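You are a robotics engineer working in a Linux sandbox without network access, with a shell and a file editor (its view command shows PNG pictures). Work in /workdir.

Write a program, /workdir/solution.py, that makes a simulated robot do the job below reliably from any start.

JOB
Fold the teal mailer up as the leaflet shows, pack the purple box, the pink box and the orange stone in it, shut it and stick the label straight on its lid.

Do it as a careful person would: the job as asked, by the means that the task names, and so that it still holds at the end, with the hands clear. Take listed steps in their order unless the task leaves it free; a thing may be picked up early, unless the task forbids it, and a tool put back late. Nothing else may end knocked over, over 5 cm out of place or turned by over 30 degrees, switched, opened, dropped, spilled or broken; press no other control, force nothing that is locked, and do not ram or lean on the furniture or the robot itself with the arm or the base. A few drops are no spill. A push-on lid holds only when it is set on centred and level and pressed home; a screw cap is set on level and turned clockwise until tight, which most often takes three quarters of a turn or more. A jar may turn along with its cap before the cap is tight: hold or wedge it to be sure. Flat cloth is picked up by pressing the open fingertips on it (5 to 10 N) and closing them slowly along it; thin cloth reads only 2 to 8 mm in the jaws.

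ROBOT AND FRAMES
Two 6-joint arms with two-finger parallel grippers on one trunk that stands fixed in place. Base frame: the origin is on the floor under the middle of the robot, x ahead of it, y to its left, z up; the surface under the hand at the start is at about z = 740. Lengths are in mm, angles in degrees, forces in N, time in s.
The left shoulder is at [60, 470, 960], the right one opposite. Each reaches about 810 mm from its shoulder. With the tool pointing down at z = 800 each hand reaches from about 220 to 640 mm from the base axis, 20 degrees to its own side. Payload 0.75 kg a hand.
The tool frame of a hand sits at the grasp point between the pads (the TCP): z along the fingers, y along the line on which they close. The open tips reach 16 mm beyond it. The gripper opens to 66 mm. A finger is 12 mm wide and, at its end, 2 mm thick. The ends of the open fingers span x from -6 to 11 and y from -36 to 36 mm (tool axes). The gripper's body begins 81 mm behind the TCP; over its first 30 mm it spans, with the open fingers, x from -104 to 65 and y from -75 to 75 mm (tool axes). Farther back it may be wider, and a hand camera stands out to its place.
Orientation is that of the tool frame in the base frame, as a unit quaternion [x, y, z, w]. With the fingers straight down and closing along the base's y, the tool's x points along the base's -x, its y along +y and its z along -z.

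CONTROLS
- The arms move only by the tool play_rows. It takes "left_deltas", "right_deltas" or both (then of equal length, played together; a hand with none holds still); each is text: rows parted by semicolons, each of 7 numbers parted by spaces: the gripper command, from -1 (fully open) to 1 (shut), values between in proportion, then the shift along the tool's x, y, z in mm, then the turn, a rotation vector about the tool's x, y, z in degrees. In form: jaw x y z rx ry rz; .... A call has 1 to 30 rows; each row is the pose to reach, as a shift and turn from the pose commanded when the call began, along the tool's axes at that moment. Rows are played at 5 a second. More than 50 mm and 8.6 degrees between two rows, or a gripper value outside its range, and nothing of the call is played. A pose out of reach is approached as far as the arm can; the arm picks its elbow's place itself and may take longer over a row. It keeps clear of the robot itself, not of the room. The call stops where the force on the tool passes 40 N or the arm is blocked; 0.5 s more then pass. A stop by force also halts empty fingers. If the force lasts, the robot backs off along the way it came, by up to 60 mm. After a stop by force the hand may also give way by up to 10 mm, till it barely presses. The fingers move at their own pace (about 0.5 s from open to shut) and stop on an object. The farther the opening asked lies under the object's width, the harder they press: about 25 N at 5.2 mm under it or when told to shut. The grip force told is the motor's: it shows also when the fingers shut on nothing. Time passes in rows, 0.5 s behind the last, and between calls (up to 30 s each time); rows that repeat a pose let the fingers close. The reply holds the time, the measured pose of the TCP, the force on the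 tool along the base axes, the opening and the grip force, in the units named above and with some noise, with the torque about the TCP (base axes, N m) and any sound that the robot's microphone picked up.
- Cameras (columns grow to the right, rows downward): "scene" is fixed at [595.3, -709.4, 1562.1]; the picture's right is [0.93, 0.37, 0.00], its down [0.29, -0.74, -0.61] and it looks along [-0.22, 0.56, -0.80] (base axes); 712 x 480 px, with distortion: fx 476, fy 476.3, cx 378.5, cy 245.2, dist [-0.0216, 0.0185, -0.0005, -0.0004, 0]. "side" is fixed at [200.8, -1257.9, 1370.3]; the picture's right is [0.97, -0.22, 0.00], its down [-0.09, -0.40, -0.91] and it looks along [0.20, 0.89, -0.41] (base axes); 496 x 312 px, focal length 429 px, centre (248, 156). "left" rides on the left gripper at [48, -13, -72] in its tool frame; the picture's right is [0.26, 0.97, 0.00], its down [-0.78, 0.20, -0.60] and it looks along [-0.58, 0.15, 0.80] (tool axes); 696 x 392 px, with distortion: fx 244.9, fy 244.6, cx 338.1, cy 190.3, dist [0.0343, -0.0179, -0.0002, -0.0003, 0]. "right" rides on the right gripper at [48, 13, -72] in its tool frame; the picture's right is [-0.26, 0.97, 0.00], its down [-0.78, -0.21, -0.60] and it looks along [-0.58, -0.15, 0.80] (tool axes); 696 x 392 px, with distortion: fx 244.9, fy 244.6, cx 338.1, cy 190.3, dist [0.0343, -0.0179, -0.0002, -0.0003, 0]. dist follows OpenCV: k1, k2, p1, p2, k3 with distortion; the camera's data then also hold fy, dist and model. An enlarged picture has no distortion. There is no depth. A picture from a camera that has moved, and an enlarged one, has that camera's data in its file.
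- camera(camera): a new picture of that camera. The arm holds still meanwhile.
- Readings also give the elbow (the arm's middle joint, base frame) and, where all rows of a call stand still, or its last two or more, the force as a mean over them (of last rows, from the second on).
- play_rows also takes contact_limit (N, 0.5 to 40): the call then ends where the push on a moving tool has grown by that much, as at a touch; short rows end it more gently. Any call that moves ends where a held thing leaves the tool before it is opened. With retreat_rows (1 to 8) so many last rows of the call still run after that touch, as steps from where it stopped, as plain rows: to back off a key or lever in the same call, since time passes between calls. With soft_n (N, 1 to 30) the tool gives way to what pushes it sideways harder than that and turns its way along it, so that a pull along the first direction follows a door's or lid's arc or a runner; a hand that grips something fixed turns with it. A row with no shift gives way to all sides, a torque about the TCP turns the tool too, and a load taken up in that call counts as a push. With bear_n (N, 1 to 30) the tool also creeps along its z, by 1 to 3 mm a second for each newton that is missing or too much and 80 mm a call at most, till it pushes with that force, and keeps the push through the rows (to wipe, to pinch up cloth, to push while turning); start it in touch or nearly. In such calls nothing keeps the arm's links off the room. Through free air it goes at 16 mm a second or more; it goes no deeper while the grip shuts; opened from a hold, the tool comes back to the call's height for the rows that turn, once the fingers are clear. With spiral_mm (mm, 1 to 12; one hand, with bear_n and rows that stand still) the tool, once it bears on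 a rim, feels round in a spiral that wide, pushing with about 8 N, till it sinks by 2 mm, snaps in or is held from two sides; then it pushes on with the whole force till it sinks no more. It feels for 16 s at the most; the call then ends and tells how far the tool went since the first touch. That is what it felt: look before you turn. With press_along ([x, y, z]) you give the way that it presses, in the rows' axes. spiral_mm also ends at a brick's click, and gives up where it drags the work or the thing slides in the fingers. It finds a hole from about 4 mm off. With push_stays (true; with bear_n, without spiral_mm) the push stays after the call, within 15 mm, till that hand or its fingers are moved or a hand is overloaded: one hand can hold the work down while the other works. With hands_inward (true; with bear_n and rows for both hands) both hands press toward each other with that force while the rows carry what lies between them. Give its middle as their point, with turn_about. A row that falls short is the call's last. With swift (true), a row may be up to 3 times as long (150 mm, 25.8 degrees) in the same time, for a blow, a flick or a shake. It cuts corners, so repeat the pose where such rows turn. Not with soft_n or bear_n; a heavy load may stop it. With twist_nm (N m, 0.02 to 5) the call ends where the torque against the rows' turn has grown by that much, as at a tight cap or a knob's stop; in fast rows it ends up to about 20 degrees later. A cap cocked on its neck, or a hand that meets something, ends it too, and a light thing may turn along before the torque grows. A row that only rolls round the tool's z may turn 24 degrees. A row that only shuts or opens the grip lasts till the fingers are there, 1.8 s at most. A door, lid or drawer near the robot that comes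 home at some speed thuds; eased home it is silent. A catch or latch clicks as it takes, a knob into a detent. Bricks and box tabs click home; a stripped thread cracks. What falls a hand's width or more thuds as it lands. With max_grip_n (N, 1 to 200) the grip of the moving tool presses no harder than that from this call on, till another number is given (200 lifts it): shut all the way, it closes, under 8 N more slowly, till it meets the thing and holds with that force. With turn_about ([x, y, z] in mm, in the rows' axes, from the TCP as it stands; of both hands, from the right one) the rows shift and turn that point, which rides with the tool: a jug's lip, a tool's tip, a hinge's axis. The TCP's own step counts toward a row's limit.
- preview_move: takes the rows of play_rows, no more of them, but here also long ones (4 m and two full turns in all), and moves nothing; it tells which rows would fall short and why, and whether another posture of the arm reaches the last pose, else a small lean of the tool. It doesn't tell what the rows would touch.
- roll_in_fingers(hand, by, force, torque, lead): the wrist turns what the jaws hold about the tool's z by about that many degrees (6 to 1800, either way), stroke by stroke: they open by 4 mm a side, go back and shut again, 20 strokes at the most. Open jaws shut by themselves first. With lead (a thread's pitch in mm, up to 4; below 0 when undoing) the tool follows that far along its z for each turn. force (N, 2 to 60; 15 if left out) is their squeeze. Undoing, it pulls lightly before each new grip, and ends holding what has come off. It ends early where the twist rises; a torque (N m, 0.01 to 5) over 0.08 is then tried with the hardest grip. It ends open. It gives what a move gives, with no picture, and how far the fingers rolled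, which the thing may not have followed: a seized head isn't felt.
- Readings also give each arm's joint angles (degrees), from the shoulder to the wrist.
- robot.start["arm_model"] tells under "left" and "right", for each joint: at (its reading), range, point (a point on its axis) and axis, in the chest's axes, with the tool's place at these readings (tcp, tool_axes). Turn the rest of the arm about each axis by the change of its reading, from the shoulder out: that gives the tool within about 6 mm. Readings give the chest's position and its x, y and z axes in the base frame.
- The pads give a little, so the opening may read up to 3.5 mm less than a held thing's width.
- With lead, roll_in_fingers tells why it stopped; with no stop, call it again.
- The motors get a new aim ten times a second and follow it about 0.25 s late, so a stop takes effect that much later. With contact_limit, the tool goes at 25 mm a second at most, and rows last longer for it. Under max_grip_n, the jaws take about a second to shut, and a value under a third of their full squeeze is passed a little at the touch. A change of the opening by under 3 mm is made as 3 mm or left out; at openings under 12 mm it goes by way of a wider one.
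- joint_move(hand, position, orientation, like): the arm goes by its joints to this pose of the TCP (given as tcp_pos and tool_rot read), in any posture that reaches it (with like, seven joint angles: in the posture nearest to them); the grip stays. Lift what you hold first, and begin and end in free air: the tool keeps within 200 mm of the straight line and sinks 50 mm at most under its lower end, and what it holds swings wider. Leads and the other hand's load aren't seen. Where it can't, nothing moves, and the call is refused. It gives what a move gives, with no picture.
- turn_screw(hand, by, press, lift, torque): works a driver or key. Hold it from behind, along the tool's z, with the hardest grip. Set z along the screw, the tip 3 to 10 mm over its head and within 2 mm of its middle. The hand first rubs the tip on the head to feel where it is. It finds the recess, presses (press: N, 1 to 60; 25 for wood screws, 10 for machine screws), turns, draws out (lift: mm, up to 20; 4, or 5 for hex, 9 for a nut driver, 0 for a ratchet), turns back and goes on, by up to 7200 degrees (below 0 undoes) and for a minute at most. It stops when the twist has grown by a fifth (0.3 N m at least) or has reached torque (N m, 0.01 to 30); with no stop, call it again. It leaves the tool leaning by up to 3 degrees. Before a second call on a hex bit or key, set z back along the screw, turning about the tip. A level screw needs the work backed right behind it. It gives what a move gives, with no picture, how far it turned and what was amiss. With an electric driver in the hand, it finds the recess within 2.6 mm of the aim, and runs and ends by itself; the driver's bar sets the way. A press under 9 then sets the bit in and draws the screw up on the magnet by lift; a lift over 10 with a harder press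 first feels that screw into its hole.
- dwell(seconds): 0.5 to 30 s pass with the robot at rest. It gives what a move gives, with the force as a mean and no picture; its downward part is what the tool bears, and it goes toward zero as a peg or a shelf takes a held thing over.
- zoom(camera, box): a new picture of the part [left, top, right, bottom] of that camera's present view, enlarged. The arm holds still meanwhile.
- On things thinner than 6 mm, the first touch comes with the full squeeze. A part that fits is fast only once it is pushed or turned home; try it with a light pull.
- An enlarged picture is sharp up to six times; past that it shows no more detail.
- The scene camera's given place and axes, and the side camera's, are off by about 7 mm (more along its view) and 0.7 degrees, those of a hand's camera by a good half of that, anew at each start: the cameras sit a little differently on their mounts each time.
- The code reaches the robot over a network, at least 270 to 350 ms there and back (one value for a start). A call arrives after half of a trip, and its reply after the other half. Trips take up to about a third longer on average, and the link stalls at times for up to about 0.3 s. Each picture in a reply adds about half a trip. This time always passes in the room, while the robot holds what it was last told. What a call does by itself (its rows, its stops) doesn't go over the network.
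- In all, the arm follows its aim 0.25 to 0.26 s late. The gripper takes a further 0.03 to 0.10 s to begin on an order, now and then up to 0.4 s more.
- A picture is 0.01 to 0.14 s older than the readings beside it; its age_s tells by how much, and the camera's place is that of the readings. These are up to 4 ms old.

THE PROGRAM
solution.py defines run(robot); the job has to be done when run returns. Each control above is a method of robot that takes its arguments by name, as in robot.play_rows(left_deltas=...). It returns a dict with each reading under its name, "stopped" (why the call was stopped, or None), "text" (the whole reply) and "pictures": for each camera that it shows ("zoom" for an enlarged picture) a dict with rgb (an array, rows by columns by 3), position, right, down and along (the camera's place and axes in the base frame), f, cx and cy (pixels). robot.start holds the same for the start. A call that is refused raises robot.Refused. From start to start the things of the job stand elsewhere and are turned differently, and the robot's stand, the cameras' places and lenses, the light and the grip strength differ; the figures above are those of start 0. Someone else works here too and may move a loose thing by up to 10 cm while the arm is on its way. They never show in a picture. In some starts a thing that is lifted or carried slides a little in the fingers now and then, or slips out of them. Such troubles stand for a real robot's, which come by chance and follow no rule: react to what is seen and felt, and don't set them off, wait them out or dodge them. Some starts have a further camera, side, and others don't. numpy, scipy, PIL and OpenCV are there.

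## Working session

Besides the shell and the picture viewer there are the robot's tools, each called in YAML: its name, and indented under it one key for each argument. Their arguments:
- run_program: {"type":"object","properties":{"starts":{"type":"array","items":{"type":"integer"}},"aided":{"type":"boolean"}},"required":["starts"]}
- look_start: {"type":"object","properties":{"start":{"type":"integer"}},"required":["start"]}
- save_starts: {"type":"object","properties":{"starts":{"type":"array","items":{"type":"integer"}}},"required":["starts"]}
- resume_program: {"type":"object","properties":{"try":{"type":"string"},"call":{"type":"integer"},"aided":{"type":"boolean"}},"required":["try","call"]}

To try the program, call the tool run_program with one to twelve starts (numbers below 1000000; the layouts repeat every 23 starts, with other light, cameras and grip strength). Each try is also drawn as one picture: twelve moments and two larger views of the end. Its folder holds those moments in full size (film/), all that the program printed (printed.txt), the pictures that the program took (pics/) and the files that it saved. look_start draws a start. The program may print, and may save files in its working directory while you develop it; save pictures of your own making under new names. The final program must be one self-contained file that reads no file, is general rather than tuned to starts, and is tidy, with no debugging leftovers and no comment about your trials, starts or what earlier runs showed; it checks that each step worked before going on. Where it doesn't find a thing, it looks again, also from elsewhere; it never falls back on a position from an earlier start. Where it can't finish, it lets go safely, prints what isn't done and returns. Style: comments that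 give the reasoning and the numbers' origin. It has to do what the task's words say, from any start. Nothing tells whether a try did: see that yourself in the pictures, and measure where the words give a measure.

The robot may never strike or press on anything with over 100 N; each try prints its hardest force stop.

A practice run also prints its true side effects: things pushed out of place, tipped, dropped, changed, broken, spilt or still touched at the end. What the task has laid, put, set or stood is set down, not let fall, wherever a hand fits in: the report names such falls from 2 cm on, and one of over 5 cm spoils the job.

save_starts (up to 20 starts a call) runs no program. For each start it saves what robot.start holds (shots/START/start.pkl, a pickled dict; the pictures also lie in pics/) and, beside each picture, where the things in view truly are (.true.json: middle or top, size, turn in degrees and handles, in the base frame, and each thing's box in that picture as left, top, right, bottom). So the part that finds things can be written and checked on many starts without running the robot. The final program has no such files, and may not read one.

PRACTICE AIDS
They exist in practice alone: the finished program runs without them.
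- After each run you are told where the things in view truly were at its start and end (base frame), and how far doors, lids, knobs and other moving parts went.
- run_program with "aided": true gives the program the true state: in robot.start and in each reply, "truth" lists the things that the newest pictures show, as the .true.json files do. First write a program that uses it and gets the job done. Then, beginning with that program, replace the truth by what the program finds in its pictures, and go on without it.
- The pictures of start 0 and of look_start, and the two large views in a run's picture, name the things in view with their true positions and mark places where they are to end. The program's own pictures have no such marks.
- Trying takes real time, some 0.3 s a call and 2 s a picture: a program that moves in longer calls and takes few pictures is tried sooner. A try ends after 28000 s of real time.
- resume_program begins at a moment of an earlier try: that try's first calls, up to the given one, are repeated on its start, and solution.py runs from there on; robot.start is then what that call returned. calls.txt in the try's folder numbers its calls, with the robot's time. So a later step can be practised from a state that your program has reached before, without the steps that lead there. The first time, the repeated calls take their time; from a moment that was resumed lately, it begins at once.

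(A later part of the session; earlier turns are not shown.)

```bash
cd /workdir && cat src/f_goods.py src/g_carry.py
```

```text
# ---------------------------------------------------------------- moving the goods

WORKPLACE = Mailer(385, 30, -90)         # where both arms reach all parts of the blank best
GRIPS = {"orange stone": 20, "pink box": 10, "purple box": 10}       # N; the boxes are light cartons


def side_of(thing):
    return SIDES[int(thing.middle[1] < 0)]


def carry_ways(thing, berth, mailer):
    """Ways to take a thing across its width and lay it in its berth, tipped a little away from the lid if need be."""
    length, width, height = thing.size
    for slant, lean, roll, along in itertools.product((0, -10, 10, -20, 20, -30, 30), (0, -8, 8), (0, 180), (0, -0.2, 0.2)):
        grip = leaning(vec(0, 1, 0), lean, slant, roll)
        spot = vec(along * length, 0, 5.5 + low_corner(grip, width / 2) - height / 2)
        for spare, end, tip in itertools.product((26, 14), (0, 180), (0, 14)):
            take = (thing.middle + thing.axes @ spot, thing.axes @ grip, jaw_for(width + spare))
            Q = turned(mailer.axes[:, 0] * tip) @ berth.axes @ about_z(end)
            lay = (berth.middle + UP * (np.abs(Q[2]) @ thing.size - height) / 2 + Q @ spot, Q @ grip, jaw_for(width + 6))
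            cost = abs(slant) / 8 + 2.5 * abs(lean) + 25 * abs(along) + (26 - spare) / 3 + tip / 3
            yield cost, [raised(take, 70), take, backed(lay, 78), lay]


class Porter(Surveyor):
    def on_table(self, points):
        """How far the points stay from the table's edges."""
        near, far = self.table
        return min((points[..., :2] - near).min(), (far - points[..., :2]).min())

    def recognise(self, view, name):
        """Note where this picture shows one of the goods, near its last place. Returns how far it was off, or None."""
        old = self.things[name]
        thing, score = find_goods([view], name, region(old.middle, 130), old.middle[2] - old.size[2] / 2)
        if score > FOUND:
            self.things[name] = thing
            return np.linalg.norm(thing.middle - old.middle) + abs(wrap(thing.yaw - old.yaw, 180))

    def spot(self, name):
        """Look at one of the goods from near by, and all over the table if it has gone from there."""
        middle, side = self.things[name].middle, side_of(self.things[name])
        self.park(other_side(side))
        if self.recognise(self.peer(side, middle, 260, 15), name) is None:
            thing, score = find_goods(self.overlook(420), name)
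            if score < FOUND:
                raise Trouble(f"the {name} is nowhere to be seen")
            self.things[name] = thing

    def plan_shift(self, name, berth):
        return self.either(carry_ways(self.things[name], berth, self.mailer), [name], wanted=10)

    def shift(self, name, berth):
        """Pick one of the goods up and set it down in the berth."""
        # It may be moved while the hand is on its way, so the last look is from right above it.
        for _ in range(5):
            _, side, stations = self.plan_shift(name, berth)
            if stations is None:
                self.shove(name)
                continue
            self.approach(side, stations)
            off = self.recognise(self.look(side), name)
            if off is None:
                self.spot(name)
            elif off < 12:
                break
        else:
            raise Trouble(f"the hands get no hold of the {name}")
        arm, thing = self.arms[side], self.things[name]
        ways = [(cost + np.linalg.norm(turn_of(way[1][1].T @ stations[1][1])) / 4, way) for cost, way in carry_ways(thing, berth, self.mailer)]
        above, take, over, lay = self.best(side, ways, self.around(side, [name], others=[]), 10)[1] or stations
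        self.travel(side, above)
        self.go(side, [raised(take, 24)], settle=True)
        self.go(side, [take], step=8)
        self.go(side, [take[:2] + (SHUT,)] * 6, max_grip_n=GRIPS[name])
        if not 10 < arm.opening < thing.size[1] + 8:
            raise Trouble(f"the {name} is not in the jaws")
        self.load = block((thing.middle - take[0]) @ take[1], take[1].T @ thing.axes, thing.size)
        del self.things[name]
        try:
            self.go(side, [raised(take[:2] + (SHUT,), 70)], step=15)
            self.travel(side, over[:2] + (SHUT,))
            self.go(side, [backed(lay, 25, SHUT)], step=15, settle=True)
            if arm.opening < 10:
                raise Trouble(f"the {name} has slipped out of the jaws")
        except Trouble:
            self.things[name] = Thing((*arm.tip()[0][:2], TABLE + thing.size[2] / 2), thing.yaw, thing.size)
            raise
        self.load, self.things[name] = None, berth
        self.go(side, [lay[:2], arm.pushing(lay[:2], -2 * UP)], step=6, free=False)
        self.go(side, [lay] * 3 + [over], step=15, max_grip_n=200)

    def room_round(self, name, thing):
        """The gap, seen from above, between a thing at this place and all else."""
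        points = np.vstack([other.solid.points for n, other in self.things.items() if n != name] + [card_points(self.mailer)])
        return min(thing.gap(points), thing.solid.points[:, 0].min() - 175)

    def shove_ways(self, name):
        """Ways to push a thing out of a tight spot with two fingertips, towards the middle of the table."""
        thing, middle = self.things[name], WORKPLACE.at(0, 0, 0)
        for k, s, distance in itertools.product((0, 1), (1, -1), range(40, 200, 30)):
            way = s * thing.axes[:, k]
            rooms = [self.room_round(name, Thing(thing.middle + way * d, thing.yaw, thing.size)) for d in range(10, distance + 1, 10)]
            gain = np.linalg.norm(thing.middle - middle) - np.linalg.norm(thing.middle + way * distance - middle)
            if gain > -15 and min(rooms) > min(0, self.room_round(name, thing) - 4) and self.on_table(thing.middle + way * distance) > 30:
                for slant, lean, roll in itertools.product((0, -15, 15, -30, 30), (0, -8, 8), (0, 90, 180, 270)):
                    R = leaning(cross(UP, way), lean, slant, roll)
                    start = thing.middle - way * (thing.size[k] / 2 + 14) + UP * (5 + low_corner(R, 10) - thing.size[2] / 2)
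                    shifts = (70 * UP, 0, way * (distance + 9), way * distance, way * distance + 70 * UP)
                    yield (abs(slant) / 8 + abs(lean) / 2 + distance / 10 - gain / 5 - 2 * min(rooms[-1], 60),
                           [(start + shift, R, SHUT if roll % 180 else jaw_for(16)) for shift in shifts])

    def shove(self, name):
        _, side, stations = self.either(self.shove_ways(name), [name], wanted=10)
        if stations is None:
            raise Trouble(f"the hands have no room at the {name}")
        self.approach(side, stations)
        self.go(side, stations[1:], step=12, free=False)
        thing = self.things[name]
        self.things[name] = Thing(thing.middle + stations[3][0] - stations[1][0], thing.yaw, thing.size)
        self.spot(name)

    def put_aside(self, name, points):
        """Move one of the goods clear of these points, and as far out of the way of all later work as it can go."""
        self.spot(name)
        thing, (near, far), workplace, berths = self.things[name], self.table, card_points(WORKPLACE), []
        for x, y, yaw in itertools.product(np.arange(near[0] + 50, 640, 30), np.arange(near[1] + 40, far[1] - 40, 25), (0, 90)):
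            berth = Thing((x, y, thing.middle[2]), yaw, thing.size)
            if berth.gap(points) > 35 and self.on_table(berth.solid.points) > 15 and self.room_round(name, berth) > 20:
                merit = min(berth.gap(workplace), 100) + 2 * min(self.room_round(name, berth), 50)
                berths.append((np.linalg.norm(berth.middle - thing.middle) / 10 - merit, berth))
        berths = [berth for _, berth in sorted(berths, key=lambda b: b[0])]
        for _ in range(3):
            if self.plan_shift(name, self.things[name])[2]:
                break
            self.shove(name)
        berth = next((berth for berth in berths[:40] if self.plan_shift(name, berth)[0] < 25), None)
        if berth is None:
            raise Trouble(f"there is no room to put the {name} aside")
        self.shift(name, berth)

    def clear(self, points):
        """Put aside the goods that lie on the table within 20 mm of these points."""
        points = points[points[:, 2] < TABLE + 45]
        for name in GOODS:
            if len(points) and name in self.things and self.things[name].gap(points) < 20:
                self.put_aside(name, points)


# ---------------------------------------------------------------- holding and moving the mailer

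TAGS = {"L": -1, "R": 1}
TAG_OF = {"left": "L", "right": "R"}
PIVOT = vec(0, 55, 0)        # the middle of the flat blank


def side_panels(tag):
    """All that makes up a finished side wall."""
    return branch("outer " + tag) + ["front ear " + tag, "back ear " + tag]


def carried(station, name, before, after):
    """The station of a hand that holds this panel, once the mailer has moved or folded."""
    (R, t), (Q, u) = before.frames()[name], after.frames()[name]
    return u + Q @ R.T @ (station[0] - t), Q @ R.T @ station[1], SHUT


def pinch_ways(mailer, name):
    """Ways to take an upright panel from above, 18 mm under its top edge, with the pads in its plane."""
    Q = mailer.frames()[name][0]
    normal, down = Q[:, 2], -Q @ PANELS[name][2]
    spots = [(x, -92) for x in (-60, -28, 28, 60)] if name == "front" else [(TAGS[name[-1]] * 122, 80)]
    for spot, slant, roll in itertools.product(spots, (0, -15, 15, -30, 30), (0, 180)):
        station = (mailer.on(name, *spot), turned(normal * slant) @ tool_axes(down, normal) @ about_z(roll), jaw_for(40))
        yield abs(slant) / 8, [backed(station, 55), station]


def wall_ways(mailer, tag):
    """Ways to take a finished side wall from above."""
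    s = TAGS[tag]
    for along, slant, roll in itertools.product((-10, -25), (16, 8, 24), (0, 180)):
        station = (mailer.at(s * 90, along, 36), leaning(s * mailer.axes[:, 0], 0, s * slant, roll), jaw_for(40))
        yield abs(slant - 16) / 4 + abs(along) / 10, [backed(station, 55), station]


def handles(mailer):
    """What the mailer can be pulled along by: the panels that the hand touches there, and the ways to take hold."""
    if mailer.angles["lid"] > 45:
        return []
    walls = [(side_panels(tag), wall_ways(mailer, tag)) for tag in TAGS if mailer.angles["inner " + tag] > 75]
    return walls or [([name], pinch_ways(mailer, name)) for name in ("front", "back ear L", "back ear R") if mailer.angles[name] > 60]


def routes(start, goal):
    """Ways to slide the mailer, shortest first: straight, or by way of a spot where it turns. Yields the mailer at every 15 mm."""
    first, last, turn = start.at(*PIVOT)[:2], goal.at(*PIVOT)[:2], wrap(goal.yaw - start.yaw)
    found = []
    for swing in (turn, turn - 360 * np.sign(turn)):
        found.append([(*first, 0), (*last, swing)])
        for x, y, early, late in itertools.product(range(380, 540, 30), range(-120, 300, 30), (0, 0.3), (1, 0.7)):
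            found.append([(*first, 0), (x, y, early * swing), (x, y, late * swing), (*last, swing)])

    def lengths(corners):
        return np.linalg.norm(np.diff(corners, axis=0) * (1, 1, 3), axis=1)      # a degree moves the blank's rim by some 3 mm

    for corners in sorted(found, key=lambda corners: lengths(corners).sum()):
        marks = np.r_[0, np.cumsum(lengths(corners) + 1e-6)]
        places = np.column_stack([np.interp(np.linspace(0, marks[-1], int(marks[-1] / 15) + 2), marks, c) for c in np.transpose(corners)])
        yield [start.copy(x=x - dx, y=y - dy, yaw=start.yaw + swing) for x, y, swing in places for dx, dy, _ in [about_z(start.yaw + swing) @ PIVOT]]


class Mover(Porter):
    def take_hold(self, side, above, station, thickest=6):
        """Pinch card. One layer reads about 2 mm in the jaws, a finished side wall 9."""
        self.travel(side, above)
        self.go(side, [station], step=15, settle=True)
        self.go(side, [station[:2] + (SHUT,)] * 4, max_grip_n=200)
        if not 1.0 < self.arms[side].opening < thickest:
            raise Trouble(f"the {side} hand has not got hold of the card")

    def bear_down(self, side, force):
        """The arms give 4 mm for each newton sideways, so a hand holds the mailer by pressing it on the table."""
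        arm = self.arms[side]
        self.go(side, [arm.pushing(arm.tip() + (arm.jaw,), -force * UP)], step=5, free=False)

    def let_go(self, side, distance=55):
        station = self.arms[side].tip() + (SHUT,)
        self.go(side, [station] + [backed(station, 0, jaw_for(40))] * 2 + [backed(station, distance, jaw_for(40))], step=20)

    def press(self, side, stations):
        above, station = stations
        self.travel(side, above)
        self.go(side, [raised(station, 8)])
        self.go(side, [station, self.arms[side].pushing(station, -15 * UP)], step=4, free=False)

    def lift_off(self, side):
        tip, R = self.arms[side].tip()
        self.go(side, [(tip, R), (tip + UP * 80, R)], free=False)

    def leeway(self, mailer):
        """How far the mailer stays from what must not be moved, and from tipping off the table."""
        points = card_points(mailer)
        fixed = [thing.solid.distance(points).min() for name, thing in self.things.items() if name not in GOODS]
        return min(plate_distance(points), self.on_table(mailer.at(0, 30, 0)) - 50, *fixed)

    def route(self, goal):
        ends = min(self.leeway(self.mailer), self.leeway(goal)) - 3
        for wanted in (min(25, ends), min(10, ends)):
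            for route in routes(self.mailer, goal):
                if all(self.leeway(mailer) > wanted for mailer in some(route, 7) + route):
                    return route
        raise Trouble("there is no room to move the mailer")

    def plan_leg(self, side, route):
        """The hold with which this hand gets the mailer farthest along the route."""
        start, ways = route[0], []
        for touched, holds in handles(start):
            for cost, (above, grip) in self.rank(side, holds, self.around(side, [*touched, *GOODS], others=[]), 20):
                path = [(mailer.at(*start.local(grip[0])), about_z(mailer.yaw - start.yaw) @ grip[1], SHUT) for mailer in route[1:]]
                ways += [(cost + 8 * (len(path) - end) + 30 * (end < len(path)), [above, grip] + path[:end]) for end in range(1, len(path) + 1)]
        cost, stations = self.best(side, ways, self.around(side, [*PANELS, *GOODS], others=[]))
        return cost, side, stations

    def carry(self, goal):
        """Slide the mailer to the goal, changing hands as often as the wrists need."""
        for _ in range(6):
            route = self.route(goal)
            _, side, stations = cheapest(self.plan_leg(side, route) for side in SIDES)
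            if stations is None:
                raise Trouble("the hands get no hold of the mailer")
            self.clear(np.vstack([card_points(mailer) for mailer in route]))
            above, grip, *path = stations
            self.approach(side, stations)
            self.take_hold(side, above, grip, 12)
            self.go(side, [raised(station[:2], 6) for station in [grip] + path] + path[-1:], step=15, turn=5, free=False)
            self.mailer = route[len(path)]
            self.let_go(side)
            self.locate()
            if np.hypot(goal.x - self.mailer.x, goal.y - self.mailer.y) + 3 * abs(wrap(goal.yaw - self.mailer.yaw)) < 20:
                return
        raise Trouble("the mailer does not get to where it is wanted")

    def better_place(self, plan, cost):
        """A place where the plan costs so much less than here that the move is worth it, or None."""
        places = []
        for x, y, yaw in itertools.product((355, 380, 405, 430), range(-90, 240, 30), (-78, -90, -102)):
            place = self.mailer.copy(x=x, y=y, yaw=yaw)
            leeway = self.leeway(place)
            if leeway > 10 and self.on_table(card_points(place, ["floor"])) > 5:
                # Off the middle, the farther arm reaches best when the lid is turned a little its way.
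                places.append((abs(x - WORKPLACE.x) / 5 + abs(y - WORKPLACE.y) / 12 + abs(yaw + 90 + y / 15) / 1.2 + max(0, 60 - leeway) / 3, place))
        found = []
        for prior, place in sorted(places, key=lambda p: p[0]):
            total = prior + plan(place)[0]
            if np.isfinite(total):
                found.append((total, place))
            if len(found) >= 8:
                break
        total, place = cheapest(found)[:2]
        return place if total + 15 < cost else None

    def staged(self, plan, purpose, easy=1000):
        """A plan's outcome, less its cost. Unless it is easy where the mailer lies, the mailer is first slid to a better place."""
        found = plan(self.mailer)
        goal = self.better_place(plan, found[0]) if found[0] > easy and handles(self.mailer) else None
        if goal:
            self.carry(goal)
            found = plan(self.mailer)
        if np.isinf(found[0]):
            raise Trouble(f"the hands have no room to {purpose}")
        return found[1:]
```

```bash
cd /workdir && cat src/h_fold.py
```

```text
# ---------------------------------------------------------------- folding the tray

# How far each crease is bent so that it springs back to where it is wanted: the front wall and the
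# ears nearly upright, the sides half way up, the wings just past square.
PEAKS = {"front": 142, "front ear": 160, "back ear": 164, "outer": 82, "wing": 172}


def peak_of(name):
    return PEAKS.get(name) or PEAKS[name[:-2]]


def rest_after(peak):
    """The angle that a crease springs back to, as measured on the ears and walls."""
    return 0.56 * (peak - 6.5)


def swung(mailer, name):
    """The mailer at some moments while this crease is bent."""
    return [mailer.folded({name: a}) for a in np.linspace(mailer.angles[name], peak_of(name), 8)]


def all_points(stations):
    return np.vstack([np.vstack(hand_points(station)) for station in stations])


class Edge:
    """A free edge of the flat blank: the panel that folds, a point of its crease, the way out, and how far the edge is."""

    def __init__(self, mailer, name, along):
        _, crease, out, _ = PANELS[name]
        self.aside = abs(along) * (name == "front")
        self.length = {"front": 57.4, "outer": 121.9}.get(name.split(" ")[0], 49.5)
        self.width = 182 if name == "front" else 54
        self.start = max(mailer.angles[name], np.degrees(13 / self.length))      # where a finger fits under it
        self.crease, self.out = mailer.at(*(crease + along * np.abs(cross(out, UP)))), mailer.axes @ out

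    def way(self, angle):
        return self.out * cosd(angle) + UP * sind(angle)

    def at(self, radius, angle, off=0.0):
        """A point off the panel's outer face."""
        return self.crease + UP * CARD / 2 + radius * self.way(angle) + (CARD / 2 + off) * self.way(angle - 90)


def edges(mailer, name):
    """Places to work on a panel's edge: the middle of an ear's straight end, both sides of the front wall's notch."""
    return [Edge(mailer, name, along) for along in ((-65, -38, 38, 65) if name == "front" else (75,) if "ear" in name else (-25, 0, 25))]


def rake_stations(edge, slant, roll, tilt):
    def grip(opening, rise):
        """The outer tip on the table just beyond the edge, and the inner one this far above the card."""
        R = leaning(edge.out, np.degrees(np.arcsin((CARD + rise) / opening)), slant, roll)
        outer = edge.at(edge.length + 4.5, 0) + UP * low_corner(R)
        return outer - R[:, 1] * np.sign(R[:, 1] @ edge.out) * opening / 2, R, jaw_for(opening)

    start, tip_up = grip(66, 0.3), turned(cross(edge.out, UP) * tilt)
    closing = [grip(66 - 3.2 * k, rise) for k, rise in enumerate((-0.5, -0.9, -1.2, -1.5, -1.7, -1.9), 1)]
    tip, R, jaw = closing[3]
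    return [raised(start, 45), start] + closing + [(edge.crease + tip_up @ (tip - edge.crease), tip_up @ R, jaw)]


def sweep_stations(edge, peak, R, opening):
    outward = R[:, 1] * np.sign(R[:, 1] @ edge.out)
    finger = np.degrees(np.arctan2(-R[2, 2], -R[:, 2] @ edge.out))
    lowest = TABLE + 2 + low_corner(R)

    def station(angle):
        """The edge lies on the outer finger's pad, until the panel stands steeper than the finger and its tip takes over."""
        if angle >= finger:
            tip = edge.at(edge.length - 14, angle)
        else:
            tip = edge.at(edge.length, angle)
            tip = tip + R[:, 2] * min((tip[2] - lowest) / -R[2, 2], np.interp(angle - edge.start, [15, 45], [11, 14]))
        return tip - outward * opening / 2, R, jaw_for(opening)

    arc = [station(a) for a in np.linspace(edge.start, peak, int(abs(peak - edge.start) * edge.length / 500) + 2)]
    outside = (arc[0][0] + 10 * edge.out,) + arc[0][1:]
    return [raised(outside, 50), outside] + arc


def sweep_ways(mailer, name):
    for edge, lean, slant, roll in itertools.product(edges(mailer, name), (30, 20), (0, -15, 15, -30, 30), (0, 180)):
        yield ((30 - lean) / 2 + abs(slant) / 5 + edge.aside / 8,
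               sweep_stations(edge, peak_of(name), leaning(edge.out, lean, slant, roll), 50 if lean == 30 else 66))


def touching(mailer, name, spot, R):
    """The station at which the shut fingers, with their tips over this spot, just touch the panel's outer face."""
    Q, t = mailer.frames()[name]
    local = np.vstack([FINGER.points, FINGER.points * (1, -1, 1)]) @ R.T @ Q + (*spot, 0)
    depth = local[inside(PANELS[name][3], local[:, :2]), 2].max()
    return t + Q @ vec(*spot, -CARD / 2 - depth), R, SHUT


def ear_ways(mailer, name):
    """Ways to push an ear of the upright front wall round with the shut fingers."""
    s = TAGS[name[-1]]
    shapes = [mailer.folded({name: a}) for a in np.linspace(mailer.angles[name] - 25, peak_of(name), 14)]
    for lean, slant, roll in itertools.product((0, 12, 24), (0, -10), range(0, 360, 45)):
        arc = [touching(shape, name, (s * 130, -80), leaning(s * mailer.axes[:, 0], lean, s * slant, roll)) for shape in shapes]
        yield lean / 3 + abs(slant) / 3, [raised(arc[0], 50)] + arc


def raise_ways(mailer, tag):
    """Ways to pinch a back ear and swing the back wall up by it, as far as the hand can lean."""
    name, start = "back ear " + tag, mailer.angles["back"]
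    normal = mailer.frames()[name][0][:, 2]
    lid = card_points(mailer, branch("lid"))
    for spot, lean, roll in itertools.product(((111, 95), (120, 86)), range(-20, 31, 7), (0, 180)):
        R = tool_axes(np.cross(normal, np.cross(normal, turned(mailer.axes[:, 0] * lean) @ UP)), normal) @ about_z(roll)
        grip = (mailer.on(name, TAGS[tag] * spot[0], spot[1]), R, jaw_for(36))
        if hand_distance(grip, lid) >= 8:
            for end in {min(89, start + gain) for gain in range(30, 71, 6)}:
                arc = [carried(grip, name, mailer, mailer.folded({"back": start + f * (end - start), name: mailer.angles[name] * (1 - f) + 88 * f}))
                       for f in np.linspace(0, 1, 9)[1:]]
                yield 2 * max(0, 48 - end) if start < 20 else 2 * (89 - end) + 40 * (end < 89), [backed(grip, 55), grip] + arc


def swung_by(mailer, stations):
    """The mailer once a hand has swung its back wall through these stations."""
    return mailer.folded({"back": mailer.angles["back"] + turn_of(stations[-1][1] @ stations[1][1].T) @ mailer.axes[:, 0]})


def roll_stations(mailer, tag, slant, lean, roll, swing):
    """The inner fingertip pushes the side up, over and down inside; the outer one comes down behind the wall.

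    With a swing, the outer finger starts that far round towards the front wall. It pushes that wall upright
    just when the side's top closes over the ear, which then keeps it so."""
    s = TAGS[tag]
    out, rear = s * mailer.axes[:, 0], mailer.axes[:, 1]
    along = -25 if swing else 0

    def inner_tip(total, lean, swing, depth=0):
        """The inner pad's end and the tool's axes, with the side's end folded over by total."""
        R = leaning(out, lean, s * slant) @ about_z(s * swing)
        top = min(0.72 * total, 88)
        normal = out * cosd(total) + UP * sind(total)
        x, z = HALF_X - 7 * sind(top) - 43 * sind(total), 59.5 + 7 * cosd(top) + 43 * cosd(total)
        reach = (4.85 + 0.35 * depth) * abs(R[:, 0] @ normal) + (2.2 + 0.39 * depth) * max(0, R[:, 1] @ normal)
        return mailer.at(s * x, along, z) + normal * (CARD / 2 + reach), R

    def station(pad, R, opening):
        return pad + R[:, 1] * opening / 2, R @ about_z(roll), jaw_for(opening)

    def to_front(pad, R):
        return station(pad, R, (mailer.local(pad)[1] + 53 + 4.85 * abs(R[:, 0] @ rear)) / -(R[:, 1] @ rear))

    def to_side(pad, R, spare):
        return station(pad, R, min(66, (95 + spare - s * mailer.local(pad)[0]) / (R[:, 1] @ out)))

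    # At first the side's edge rides on the finger's back, 14 mm from its end.
    pad, R = inner_tip(0, lean, swing, 14)
    pad = pad - out * 14 * sind(lean)
    stations = [station(pad + 122 * (out * cosd(a) + UP * (sind(a) - 1)), R, 20) for a in np.linspace(mailer.angles["outer " + tag] - 6, 90, 6)]
    stations += [station(*inner_tip(total, lean, swing), opening) for total, opening in ((20, 45), (40, 66), (60, 66), (80, 66), (100, 66))]
    if swing:
        stations += [to_front(*inner_tip(total, lean, swing)) for total in (100, 115)]
        stations += [station(*inner_tip(115, lean, swing * f), 66) for f in (1, 0.67, 0.33)]
    for total, spare in ((115, 8), (127, 1), (140, 0), (152, 0), (162, 0)):
        stations.append(to_side(*inner_tip(total, np.interp(total, [115, 162], [lean, 4]), 0), spare))
    # Rocking the shut jaws lifts the tabs over the floor, then draws them into their slots.
    stations += [(mailer.at(s * 90, along, 18), leaning(out, lean, s * slant, roll), SHUT) for lean in (4, 8, -4)]
    return [raised(stations[0], 50)] + stations


def roll_ways(mailer, tag):
    swing = 0 if any(mailer.angles["inner " + t] > 75 for t in TAGS) else 60
    for slant, lean, roll in itertools.product((16, 10, 24), (12, 4, 20), (0, 180)):
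        yield abs(slant - 16) / 4 + abs(lean - 12) / 4, roll_stations(mailer, tag, slant, lean, roll, swing)


def rolled(mailer, tag):
    return mailer.folded({"front": 88, **{name: 90 for name in side_panels(tag)}})


def seat_ways(mailer, tag, along):
    s = TAGS[tag]
    for turn, slant, roll in itertools.product((90, 60, 120), (8, 16), (0, 180)):
        station = (mailer.at(s * 87.5, along, 62), leaning(s * mailer.axes[:, 0], 0, s * slant, s * turn + roll), SHUT)
        yield abs(turn - 90) / 10 + slant / 8, [raised(station, 40), station]


class Folder(Mover):
    # ------------------------------------------------------------ creasing

    def rake_ways(self, mailer, name):
        for edge in edges(mailer, name):
            if self.on_table(edge.at(edge.length, 0)) > 14:
                for slant, roll, tilt in itertools.product((0, -10, 10, -20, 20, -30, 30), (0, 180), (38, 31)):
                    yield edge.aside / 30 + abs(slant) * 0.8 + (38 - tilt), rake_stations(edge, slant, roll, tilt)

    def rake(self, side, name, stations):
        """Pinch a flat panel between a fingertip at its edge and one pressing near its crease, and tip it up."""
        arm, edge = self.arms[side], edges(self.mailer, name)[0]
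        _, start, *closing, end = stations
        swing = turn_of(end[1] @ closing[3][1].T)
        self.approach(side, stations)
        self.go(side, [raised(start, 7), start, arm.pushing(start, -3 * UP)], step=5, free=False)
        # The hand levels out as the jaws close, until the inner tip drags the edge against the outer one.
        for station in closing:
            self.go(side, [arm.pushing(station, -12 * UP - 2.5 * edge.out)] * 2, free=False, max_grip_n=10)
            if arm.opening > 33 * (1 - station[2]) + 0.8 and self.reply[side + "_gripper_force"] > 7:
                break
        hinge = edge.crease + edge.out * (4.5 + min(edge.length - arm.opening, 0)) + UP * CARD
        turns = [turned(unit(swing) * a) for a in np.r_[2, np.linspace(7, np.linalg.norm(swing), 6)]]
        path = [(hinge + Q @ (station[0] - hinge), Q @ station[1], jaw_for(arm.opening - 9)) for Q in turns]
        self.go(side, [arm.pushing(s, -11 * UP) for s in path], turn=8, free=False, max_grip_n=6)
        # The inner tip comes out of the crease upright, while the outer one swings clear of the edge.
        leave = [arm.pushing(s[:2] + (OPEN,), -2 * UP) for s in path[:2:-1]]
        self.go(side, leave + [raised(backed(path[3], 0, OPEN), h) for h in (6, 50)], turn=8, free=False, max_grip_n=200)
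        self.mailer = self.mailer.folded({name: rest_after(np.linalg.norm(swing) - 4.5)})
        self.locate(name)
        if self.mailer.angles[name] < 7:
            raise Trouble(f"the edge of the {name} has not come up")

    def press_ways(self, side, mailer):
        home = unit((self.arms[side].points[1] - mailer.at(0, 0, 0)) * (1, 1, 0))
        leans = [(home, 10)] + [(about_z(heading) @ home, lean) for heading in (0, -35, 35) for lean in (25, 40)]
        for x, y, (out, lean), roll in itertools.product((-65, -35, 0, 35, 65), (-20, 31), leans, (0, 90, -90)):
            station = (mailer.at(x, y, CARD + 1), leaning(out, lean, 0, roll), SHUT)
            yield abs(lean - 25) / 5 + abs(x) / 7, [raised(station, 70), station]

    def hoisted(self, side, point):
        """The station of a hand on the front wall that tips the blank about the flap's end, so that this point rises 20 mm."""
        tip, R = self.arms[side].tip()
        hinge, Q = self.mailer.at(0, 264, 0), turned(self.mailer.axes[:, 0] * np.degrees(20 / (self.mailer.local(point)[1] - 264)))
        return hinge + Q @ (tip - hinge), Q @ R, SHUT

    def sweep(self, side, name, stations, holder):
        """Set a finger against a panel's edge and push it over.

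        A holder on the front wall first lifts the blank, so that the finger gets under an edge that lies flat."""
        arm, edge = self.arms[side], edges(self.mailer, name)[0]
        _, outside, *arc = stations
        angles = np.linspace(edge.start, peak_of(name), len(arc))
        if holder:
            down = self.arms[holder].tip() + (SHUT,)
            self.go(holder, [self.hoisted(holder, outside[0])], step=12, free=False)
        self.go(side, [raised(outside, 6), outside], step=15)
        arc = [arm.pushing(s, -edge.out * np.interp(a, [15, 40], [edge.width / 60, 0])) for s, a in zip(arc, angles)]
        self.go(side, arc[:1], step=4, free=False)
        if holder:
            self.go(holder, [down], step=8, free=False)
            self.bear_down(holder, 10)
        self.go(side, arc[1:], step=12, free=False)
        rest = rest_after(peak_of(name))
        back = [s for s, a in zip(arc, angles) if a > rest - 600 / edge.length][::-1]
        clear = (back[-1][0] + 22 * edge.way(rest),) + back[-1][1:]
        self.go(side, back[1:] + [clear, raised(clear, 40)], step=15)

    def push_round(self, side, name, stations, start):
        """Push a panel round along an arc that begins at this angle, and go back with it to where it comes to rest."""
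        arc = stations[1:]
        self.go(side, arc[:1], step=15)
        self.go(side, arc[1:], step=10, free=False)
        back = [s for s, a in zip(arc, np.linspace(start, peak_of(name), len(arc))) if a > rest_after(peak_of(name)) - 28][::-1]
        self.go(side, back + [backed(back[-1], 50)], step=15)

    def plan_crease(self, mailer, name):
        """One hand bends a crease. The other holds the front wall, or presses on the floor as long as that wall is down."""
        ways = list((ear_ways if "front ear" in name else sweep_ways)(mailer, name))
        by_wall = name != "front" and mailer.angles["front"] > 60
        return cheapest(self.pair(side, ways, branch(name), pinch_ways(mailer, "front") if by_wall else self.press_ways(other_side(side), mailer),
                                  ["front"] * by_wall, swung(mailer, name)) for side in SIDES)

    def plan_start(self, mailer, name):
        """With nothing to lift the blank by, a flat edge has to be raked up before it can be bent."""
        cost, side, stations = self.either(self.rake_ways(mailer, name), GOODS, mailer)
        return (cost + self.plan_crease(mailer.folded({name: 15}), name)[0] if stations else cost), side, stations

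    def crease(self, name):
        rest = rest_after(peak_of(name))
        if self.mailer.angles[name] > rest - 10:
            return
        by_wall = name != "front" and self.mailer.angles["front"] > 60
        if not by_wall and self.mailer.angles[name] < 9:
            side, stations = self.staged(lambda mailer: self.plan_start(mailer, name), f"lift the {name}", 45)
            self.clear(all_points(stations))
            self.rake(side, name, stations)
        side, work, hold = self.staged(lambda mailer: self.plan_crease(mailer, name), f"fold the {name}", 42 if by_wall else 1000)
        holder = other_side(side)
        self.clear(all_points(work))
        self.approach(side, work)
        if by_wall:
            self.take_hold(holder, *hold)
            # Left to itself the wall sinks back a little each time that it is held.
            self.go(holder, [carried(hold[1], "front", self.mailer, self.mailer.folded({"front": 80}))], free=False)
        else:
            self.press(holder, hold)
        if "front ear" in name:
            self.bear_down(holder, 10)
            self.push_round(side, name, work, self.mailer.angles[name] - 25)
        else:
            self.sweep(side, name, work, holder if by_wall else None)
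        self.mailer = self.mailer.folded({name: rest})
        (self.let_go if by_wall else self.lift_off)(holder)
        self.locate(name)
        if self.mailer.angles[name] < rest - 10:
            raise Trouble(f"the {name} has not stayed up")

    def make_handle(self):
        """Fold up the first panel. Where the front wall is out of reach, a back ear serves to pull the blank into place."""
        if not handles(self.mailer):
            cost, name = cheapest((self.plan_start(self.mailer, name)[0] + 25 * (name != "front"), name) for name in ("front", "back ear L", "back ear R"))
            if np.isinf(cost):
                raise Trouble("the hands cannot get at any edge of the blank")
            self.crease(name)

    # ------------------------------------------------------------ raising the back wall, rolling the sides

    def plan_raise(self, mailer, side, others=()):
        return self.best(side, raise_ways(mailer, TAG_OF[side]), self.around(side, [*branch("back"), *GOODS], [mailer], list(others)))

    def plan_roll(self, mailer, side, others):
        tag = TAG_OF[side]
        return self.best(side, roll_ways(mailer, tag), self.around(side, [*side_panels(tag), "front", *GOODS], [mailer], others))

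    def plan_wall(self, mailer, side, ways, others):
        return self.best(side, ways, self.around(side, side_panels(TAG_OF[side]), [mailer], others))

    def plan_tray(self, mailer, first):
        """The cost of raising the back wall, beginning with this hand, and of rolling both sides after that."""
        total, side, held = 0, first, []
        while mailer.angles["back"] < 86 or not held:
            cost, stations = self.plan_raise(mailer, side, held)
            if stations is None:
                return np.inf, first
            total, side, held, mailer = total + cost, other_side(side), stations[-1:], swung_by(mailer, stations)
        for side in (side, other_side(side)):
            total += self.plan_roll(mailer, side, held)[0]
            mailer = rolled(mailer, TAG_OF[side])
            cost, stations = self.plan_wall(mailer, side, wall_ways(mailer, TAG_OF[side]), held)
            total, held = total + cost + self.plan_wall(mailer, side, seat_ways(mailer, TAG_OF[side], -20), held)[0], (stations or [])[-1:]
        return total, first

    def raise_back(self, side):
        """Hand over hand, as no hand can lean through a right angle. Returns the hand that ends up holding the wall."""
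        self.park(other_side(side))
        for turn in range(4):
            stations = self.plan_raise(self.mailer, side, [self.station(other_side(side))])[1]
            if stations is None:
                break
            above, grip, *arc = stations
            self.take_hold(side, above, grip)
            if turn:
                self.let_go(other_side(side))
                self.park(other_side(side))
            self.go(side, [self.arms[side].pushing(s, -2 * UP) for s in arc], turn=5, free=False)
            self.mailer = swung_by(self.mailer, stations)
            upright = self.mailer.angles["back"] > 86
            if upright:
                self.bear_down(side, 8)
            self.locate(sides=[other_side(side)])
            if upright:
                return side
            side = other_side(side)
        raise Trouble("the back wall does not come upright")

    def roll(self, side):
        """Roll a side over the ears and press its tabs home, while the other hand holds the tray."""
        arm, tag, holder = self.arms[side], TAG_OF[side], [self.station(other_side(side))]
        stations = self.plan_roll(self.mailer, side, holder)[1]
        if stations is None:
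            raise Trouble(f"the {side} hand has no room to roll the side")
        self.clicks = 0
        self.travel(side, stations[0])
        self.go(side, stations[1:2], step=15)
        self.go(side, stations[2:-3], step=7, free=False)
        for station in stations[-3:]:
            self.go(side, [arm.pushing(station, -8 * UP)] * 4, turn=3, free=False, max_grip_n=200)
        if not 6 < arm.opening < 11:
            raise Trouble(f"the {side} side has not closed over the ears")
        self.let_go(side)
        self.mailer = rolled(self.mailer, tag)
        for along, force in ((-20, 20), (10, 25), (-20, 30)):
            stations = self.plan_wall(self.mailer, side, seat_ways(self.mailer, tag, along), holder)[1]
            if stations:
                above, station = stations
                self.travel(side, above)
                self.go(side, [raised(station, 8)], settle=True)
                self.go(side, [station] + [arm.pushing(station, -f * UP) for f in (force / 2, force, force)], step=5, free=False)
                self.go(side, [station, above], step=10, free=False)
            if self.clicks >= 2:
                return
        raise Trouble(f"the tabs of the {side} side have not clicked home")

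    def hold_wall(self, side):
        stations = self.plan_wall(self.mailer, side, wall_ways(self.mailer, TAG_OF[side]), [self.station(other_side(side))])[1]
        if stations is None:
            raise Trouble(f"the {side} hand has no room to hold the tray")
        self.take_hold(side, *stations, 12)
        self.bear_down(side, 10)

    def locked_sides(self):
        return [side for side in SIDES if self.mailer.angles["inner " + TAG_OF[side]] > 75]

    def build_tray(self):
        """The back wall has to be held until one side is locked over its ear."""
        if not self.locked_sides():
            first, = self.staged(lambda mailer: cheapest(self.plan_tray(mailer, side) for side in SIDES), "raise the walls", 75)
            holder = self.raise_back(first)
            self.roll(other_side(holder))
            self.hold_wall(other_side(holder))
            self.let_go(holder)
        elif len(self.locked_sides()) == 1:
            self.hold_wall(*self.locked_sides())
        else:
            return
        holder, = self.locked_sides()
        self.locate(sides=[other_side(holder)])
        self.roll(other_side(holder))
        self.let_go(holder)
        self.locate()
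```

```bash
cd /workdir && cat src/i_lid.py src/j_label.py src/k_job.py
```

```text
# ---------------------------------------------------------------- packing and shutting

# The three do not fit side by side with room for fingers, so the long box goes across the other two.
# All stay clear of the walls, where the lid's wings and flap come down.
# name: X and Y in the mailer, the height of what it lies on, the turn of its long side.
BERTHS = {"orange stone": (-28, 4, CARD, 90), "pink box": (37, 4, CARD, 90), "purple box": (3, 4, CARD + 18, 0)}


def berth_of(mailer, name):
    x, y, z, turn = BERTHS[name]
    return Thing(mailer.at(x, y, z + GOODS[name][2] / 2), mailer.yaw + turn, GOODS[name])


def lid_ways(mailer, tag):
    """Ways to take the upright lid from above, just under the flap's crease."""
    Q = mailer.frames()["lid"][0]
    for x, slant, roll in itertools.product((20, 45), (0, 15, 30), (0, 180)):
        R = turned(Q[:, 2] * slant * -TAGS[tag]) @ tool_axes(-Q[:, 1], Q[:, 2]) @ about_z(roll)
        station = (mailer.on("lid", TAGS[tag] * x, 200), R, jaw_for(40))
        yield slant / 8 + x / 10, [backed(station, 85), station]


def wing_ways(mailer, tag):
    """Ways to push a wing round with the shut fingers, from behind the upright lid."""
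    s, name = TAGS[tag], "wing " + tag
    for lean, slant, roll in itertools.product((25, 40), (15, 30, 45), range(0, 360, 45)):
        arc = [touching(mailer.folded({name: a}), name, (s * 120, 176), leaning(-mailer.axes[:, 1], np.interp(a, [0, 100], [5, lean]), -s * slant, roll))
               for a in np.linspace(mailer.angles[name] - 20, peak_of(name), 16)]
        yield 0, [raised(arc[0], 50)] + arc


def steady_ways(mailer, tag):
    """Ways to press the box on the table by the outer edge of a side wall."""
    s = TAGS[tag]
    for lean, roll in itertools.product((20, 30, 40), (0, 180)):
        station = (mailer.at(s * 91, -10, 62.5), leaning(s * mailer.axes[:, 0], lean, 0, roll), SHUT)
        yield abs(lean - 30) / 5, [raised(station, 50), station]


def flap_ways(mailer, tag):
    """Ways to pinch the flap and bend it forward. The lid is left where it stands."""
    Q = mailer.frames()["flap"][0]
    for x, slant, roll, peak in itertools.product((10, 30), (0, 15, 30), (0, 180), (100, 90, 80)):
        R = turned(Q[:, 2] * slant * -TAGS[tag]) @ tool_axes(-Q[:, 1], Q[:, 2]) @ about_z(roll)
        grip = (mailer.on("flap", TAGS[tag] * x, 228), R, jaw_for(40))
        arc = [carried(grip, "flap", mailer, mailer.folded({"flap": a})) for a in np.linspace(mailer.angles["flap"], peak, 9)[1:]]
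        yield slant / 8 + (100 - peak), [backed(grip, 60), grip] + arc


def shut_ways(mailer, tag):
    """The near finger bends the flap down and in, so that it passes inside the front wall; the far one takes the lid home."""
    s, rear = TAGS[tag], mailer.axes[:, 1]
    for x, slant, roll in itertools.product((10, 30), (0, 15, 30), (0, 180)):
        def tips(lid, flap):
            shape = mailer.folded({"lid": lid, "flap": flap})
            return shape.on("flap", s * x, np.interp(lid, [15, 50, 64, 73], [252, 244, 243, 233]), -CARD / 2), shape.on("lid", s * x, 181, -CARD / 2)

        def station(near, far):
            across = unit(far - near)
            R = turned(across * s * slant) @ tool_axes(cross(across, mailer.axes[:, 0]), across) @ about_z(roll)
            return (near + far) / 2 - R[:, 2] * 5 * sind(slant), R, jaw_for(np.linalg.norm(far - near))

        span = 66 * unit(rear + 0.3 * UP)
        stations = [station(tips(*a)[0], tips(*a)[0] + span) for a in ((0, mailer.angles["flap"] - 12), (4, 60), (14, 75), (28, 88), (40, 98))]
        stations += [station(*tips(*a)) for a in ((48, 108), (50, 118), (58, 118), (66, 114), (73, 104))]
        stations += [station(tips(lid, 90)[1] - opening * (rear * cosd(lean) + UP * sind(lean)), tips(lid, 90)[1])
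                     for lid, opening, lean in ((81, 44, 12), (90, 50, 8))]
        yield slant / 8, [raised(stations[0], 35)] + stations


class Closer(Folder):
    def plan_packing(self, mailer):
        """The cost of laying the goods in their berths, each with the hand on whose side it lies."""
        total, packed = 0, []
        for name in BERTHS:
            berth = berth_of(mailer, name)
            ways = [(cost, stations[2:]) for cost, stations in carry_ways(self.things[name], berth, mailer)]
            around = self.around(side_of(self.things[name]), GOODS, [mailer], [])
            around.things += packed
            total, packed = total + self.best(side_of(self.things[name]), ways, around, 10)[0], packed + [berth.solid]
        return total

    def pack(self, name):
        """Lay one of the goods in its berth, and see that it is there."""
        self.spot(name)
        self.shift(name, berth_of(self.mailer, name))
        self.locate()
        self.spot(name)
        corners = np.abs(self.mailer.local(self.things[name].solid.points) - (0, 2, 0))
        if corners[:, 0].max() > 76 or corners[:, 1].max() > 54:
            raise Trouble(f"the {name} does not lie where it should")

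    def plan_wing(self, mailer, side):
        name = "wing " + TAG_OF[side]
        return self.pair(side, wing_ways(mailer, TAG_OF[side]), [name], lid_ways(mailer, TAG_OF[other_side(side)]), ["lid", "flap"], swung(mailer, name))

    def fold_wing(self, side):
        """One hand holds the lid while the other folds a wing."""
        name, holder = "wing " + TAG_OF[side], other_side(side)
        _, work, hold = self.staged(lambda mailer: self.plan_wing(mailer, side), f"fold the {name}")
        self.approach(side, work)
        self.take_hold(holder, *hold)
        self.bear_down(holder, 4)
        self.push_round(side, name, work, self.mailer.angles[name] - 20)
        self.mailer = self.mailer.folded({name: rest_after(peak_of(name))})
        self.let_go(holder, 85)
        self.locate(name)
        if self.mailer.angles[name] < 84:
            raise Trouble(f"the {name} has not stayed in")

    def plan_lid(self, mailer, ways):
        """One hand works on the lid while the other presses the box down."""
        return cheapest(self.pair(side, ways(mailer, TAG_OF[side]), branch("lid"), steady_ways(mailer, tag), side_panels(tag) + ["wing " + tag], [mailer])
                        for side, tag in zip(SIDES, "RL"))

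    def steadied(self, ways, purpose):
        side, work, hold = self.staged(lambda mailer: self.plan_lid(mailer, ways), purpose)
        self.approach(side, work)
        self.press(other_side(side), hold)
        return side, work

    def fold_flap(self):
        side, (above, grip, *arc) = self.steadied(flap_ways, "fold the flap")
        self.take_hold(side, above, grip)
        self.go(side, arc, turn=5, free=False)
        self.go(side, arc[-2:3:-1], turn=5, free=False)
        self.let_go(side)
        self.mailer = self.mailer.folded({"flap": rest_after(self.mailer.angles["flap"] + np.linalg.norm(turn_of(arc[-1][1] @ grip[1].T)))})
        self.lift_off(other_side(side))
        self.locate("flap")
        if self.mailer.angles["flap"] < 30:
            raise Trouble("the flap has not stayed bent")

    def shut(self):
        side, (_, *path) = self.steadied(shut_ways, "shut the lid")
        self.go(side, path[:1], step=15)
        for part in (path[1:7], path[7:9], path[9:10], path[10:11], path[11:]):
            self.go(side, part, step=5, turn=3, glide=True, free=False)
        self.go(side, [self.arms[side].pushing(path[-1], -8 * UP)], step=4, free=False)
        self.go(side, [path[-1], raised(path[-1], 70)], step=10, free=False)
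        self.mailer = self.mailer.folded({"lid": 88, "flap": 90})
        self.lift_off(other_side(side))
        self.locate("lid")
        if self.mailer.angles["lid"] < 82:
            raise Trouble("the lid has not stayed shut")


# ---------------------------------------------------------------- the label

TAB = 38                 # its free edge bends up about a line this far in
LID = 59.6               # the shut lid's face above the table
STUCK_AT = 18            # the label's middle along the lid, a little to the right as in the leaflet


def label_station(middle, axes, corner, bend, skew, roll, opening=0.0, depth=0.0):
    """The hand at a front corner of the flat label, with that corner bent up into the plane of the pads.

    The fingers lie in that plane, turned by skew from straight ahead. Open jaws have their lower finger under the flat corner."""
    plane = axes @ turned(vec(-bend, 0, 0))
    under = max(0.0, TAB * sind(bend) + 5 - opening / 2) if opening else 0.0
    tip = middle + axes @ vec(corner * 39, TAB - LABEL[1] / 2, 0) + plane @ vec(0, 16 - TAB + depth, -under)
    return tip, plane @ about_z(-skew) @ tool_axes(vec(0, 1, 0), UP) @ about_z(roll), jaw_for(opening)


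def label_ways(mailer, label):
    """Ways to peel the label off by a corner, which alone frees it, and to lay it on the lid."""
    feeder, lid = (vec(*label.middle[:2], FEED), label.axes), (mailer.at(STUCK_AT, 0, LID + 1), mailer.axes)
    for corner, skew, roll, take, lay in itertools.product((1, -1), (-15, 0, 15, 30, 45, 60, 75), (0, 180), (20, 30, 40, 50, 60), (30, 40, 50)):
        hold = (corner, take, -corner * skew, roll)
        opening, depth = min(66, 2 * TAB * sind(take) + 14), TAB * (1 - cosd(take))
        grip, laid = label_station(*feeder, *hold), label_station(*lid, corner, lay, -corner * skew, roll)
        yield (take + lay + abs(skew - 15)) / 10, [label_station(*feeder, *hold, opening, depth - 45), label_station(*feeder, *hold, opening, depth),
                                                   grip, raised(grip, 90), raised(laid, 100), laid, backed(laid, 40, jaw_for(20))]


def find_stuck_label(views, mailer):
    """Where the white label lies on the teal lid, and how well it matched."""
    def evidence(points):
        return vote([view.seen(-view.card, points + UP * (TABLE + LID + 2)) for view in views])

    pattern = [(-1, oblong(*LABEL / 2 + (8, 3))), (1, oblong(*LABEL / 2)), (0.1, oblong(*LABEL / 2 - 7))]
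    _, place, yaw = match(evidence, pattern, region(mailer.at(STUCK_AT, 0, 0), 35), mailer.yaw + np.arange(-30, 31, 3), 2)
    score, place, yaw = match(evidence, pattern, region(place, 4), yaw + np.arange(-3, 3.1, 0.5), 0.5)
    return Thing((*place, TABLE + LID + 1), yaw, (*LABEL, 1)), score


class Labeller(Closer):
    def tack_ways(self, side, mailer):
        """Ways to press the shut fingers on the middle of the label."""
        spot = mailer.at(STUCK_AT, 10, LID + 1)
        home = unit((self.arms[side].points[1] - spot) * (1, 1, 0))
        for heading, lean, roll in itertools.product((0, -40, 40, -80, 80), (10, 25, 40), (0, 90, -90)):
            station = (spot, leaning(about_z(heading) @ home, lean, 0, roll), SHUT)
            yield lean / 8 + abs(heading) / 40, [raised(station, 60), station]

    def plan_label(self, mailer):
        """One hand brings the label; the other tacks it down, or it would stay on the finger."""
        ways = list(label_ways(mailer, self.things["label"]))
        return cheapest(self.pair(side, ways, [*PANELS, "label"], self.tack_ways(other_side(side), mailer), PANELS, [mailer]) for side in SIDES)

    def spot_label(self):
        middle, side = self.things["label"].middle, side_of(self.things["label"])
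        self.park(other_side(side))
        for distance in (230, 330):
            label, score = find_label([self.peer(side, middle, distance)], region(middle, 130))
            if score > FOUND:
                self.things.update(label=label, feeder=feeder_of(label))
                return
        raise Trouble("the label is not on its feeder")

    def lay_label(self):
        self.spot_label()
        side, stations, tack = self.staged(self.plan_label, "bring the label")
        _, at, grip, up, over, laid, _ = stations
        helper = other_side(side)
        self.approach(side, stations)
        self.go(side, [at], step=8, settle=True)
        self.go(side, [grip] * 4, step=5, glide=True, max_grip_n=200)
        self.go(side, [raised(grip, 25)], step=3)
        self.go(side, [up], step=8)
        self.travel(side, over)
        # The label slides on the lid until it is pressed, so it can be put straight first.
        for tries_left in (3, 2, 1, 0):
            self.go(side, [raised(laid, 10)], step=15)
            self.go(side, [laid], step=4, settle=True)
            label, score = find_stuck_label([self.peer(helper, tack[1][0], 220, 25)], self.mailer)
            if score < FOUND:
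                raise Trouble("the label has not come along")
            wanted, turn = self.mailer.at(STUCK_AT, 0, LID + 1), wrap(self.mailer.yaw - label.yaw)
            off = self.mailer.local(label.middle) - self.mailer.local(wanted)
            if not tries_left or (abs(off[0]) < 6 and abs(off[1]) < 1.5 and abs(turn) < 1.5):
                break
            self.go(side, [raised(laid, 10)], step=5)
            laid = (wanted + about_z(turn) @ (laid[0] - label.middle), about_z(turn) @ laid[1], SHUT)
        self.press(helper, tack)
        self.go(side, [backed(laid, 0, jaw_for(10))] * 3)
        self.go(side, [backed(laid, 40, jaw_for(10))], step=3)
        self.lift_off(helper)
        self.park(side)
        del self.things["label"]

    def smooth_ways(self, side):
        """Ways to dab the whole label, from the middle outwards. Wiping would drag the light box along."""
        spots = sorted(itertools.product((-41, -21, 0, 21, 41), (-33, 0, 33)), key=lambda spot: (abs(spot[1]), abs(spot[0])))
        for cost, (_, (_, R, _)) in self.tack_ways(side, self.mailer):
            dabs = [(self.mailer.at(STUCK_AT + x, y, LID + 1), R, SHUT) for x, y in spots]
            yield cost + 40 * (1 + R[2, 2]), [raised(dabs[0], 60)] + dabs

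    def smooth(self):
        self.locate()
        _, side, stations = cheapest((cost, side, stations) for side in SIDES
                                     for cost, stations in [self.best(side, self.smooth_ways(side), self.around(side, PANELS, others=[]))])
        if stations is None:
            raise Trouble("the hands have no room to press the label on")
        self.approach(side, stations)
        for dab in stations[1:]:
            pressed = self.arms[side].pushing(dab, -12 * UP)
            self.go(side, [raised(dab, 8), dab, pressed, pressed, pressed], step=8, free=False)
            self.go(side, [dab, raised(dab, 8)], step=8, free=False)
        self.go(side, [raised(dab, 70)])
        self.locate("lid")
        label, score = find_stuck_label([self.peer(side, self.mailer.at(STUCK_AT, 0, LID), 220)], self.mailer)
        if score < FOUND or abs(wrap(label.yaw - self.mailer.yaw)) > 5 or self.mailer.angles["lid"] < 82:
            raise Trouble("the label does not sit straight on the shut lid")


# ---------------------------------------------------------------- the job

class Job(Labeller):
    def plan_finish(self, mailer):
        """The cost of all the work on the lid and the label."""
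        total = 0
        for side in ("right", "left"):
            total += self.plan_wing(mailer, side)[0] if total < np.inf else 0
            mailer = mailer.folded({"wing " + TAG_OF[side]: 92})
        for plan, shape in ((lambda m: self.plan_lid(m, flap_ways), {}), (lambda m: self.plan_lid(m, shut_ways), {"flap": 52}),
                            (self.plan_label, {"lid": 88, "flap": 90})):
            total += plan(mailer.folded(shape))[0] if total < np.inf else 0
        return total,

    def place_tray(self):
        """Best is a place that suits the rest of the job too, so that the packed box need not be moved again."""
        def plan(mailer):
            cost = self.plan_packing(mailer)
            return cost + (min(self.plan_finish(mailer)[0], 220) if cost < np.inf else 0),

        self.staged(plan, "pack the box", 200)

    def steps(self):
        """What is done, how, and which creases have to be measured anew if it goes wrong."""
        steps = [("finding the things", self.survey, None),
                 ("lifting the blank's first edge", self.make_handle, ["front", "back ear L", "back ear R"])]
        steps += [(f"folding the {name}", partial(self.crease, name), [name])
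                  for name in ("front", "front ear L", "front ear R", "back ear L", "back ear R", "outer L", "outer R")]
        steps += [("raising the walls and rolling the sides", self.build_tray, ["back", *branch("outer L"), *branch("outer R")]),
                  ("placing the tray", self.place_tray, [])]
        steps += [(f"packing the {name}", partial(self.pack, name), []) for name in BERTHS]
        steps += [("placing the packed tray", partial(self.staged, self.plan_finish, "finish the box", 190), [])]
        steps += [(f"folding the lid's {side} wing", partial(self.fold_wing, side), ["wing " + TAG_OF[side]]) for side in ("right", "left")]
        return steps + [("folding the flap", self.fold_flap, ["flap"]), ("shutting the lid", self.shut, ["lid", "flap"]),
                        ("laying the label on the lid", self.lay_label, []), ("pressing the label on", self.smooth, [])]

    def withdraw(self):
        """Set down what is carried, let go, and take both hands up and aside."""
        for side, arm in self.arms.items():
            tip, R = arm.tip()
            try:
                if self.load and arm.jaw == SHUT and arm.opening > 10:
                    self.go(side, [(vec(*tip[:2], TABLE + 6), R)], step=10, free=False, contact_limit=12)
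            except Trouble:
                pass         # it has touched down
        self.load = None
        for side, arm in self.arms.items():
            here = arm.tip() + (jaw_for(arm.opening + 20 * (arm.opening > 1)),)
            try:
                if here[0][2] < TABLE + 230:
                    self.go(side, [here] * 3 + [backed(here, 50), raised(backed(here, 50), 30)], step=12, free=False, max_grip_n=200)
            except Trouble:
                pass         # it is as far back as it reaches
        for side in SIDES:
            try:
                self.park(side)
            except Trouble:
                pass         # it stays where it was stopped

    def attempt(self, words, step, creases):
        """Do a step, trying up to four times. Returns whether it has worked."""
        for count in range(4):
            try:
                if count and creases is not None:
                    self.locate(*creases)
                step()
                return True
            except (Trouble, self.robot.Refused) as trouble:
                print(f"While {words}: {trouble}.")
                self.withdraw()
        return False


def run(robot):
    job = Job(robot)
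    steps = job.steps()
    for k, step in enumerate(steps):
        if not job.attempt(*step):
            print("Not done:", "; ".join(words for words, _, _ in steps[k:]) + ".")
            return
    job.withdraw()
    print("The mailer is folded, packed, shut and labelled.")
```

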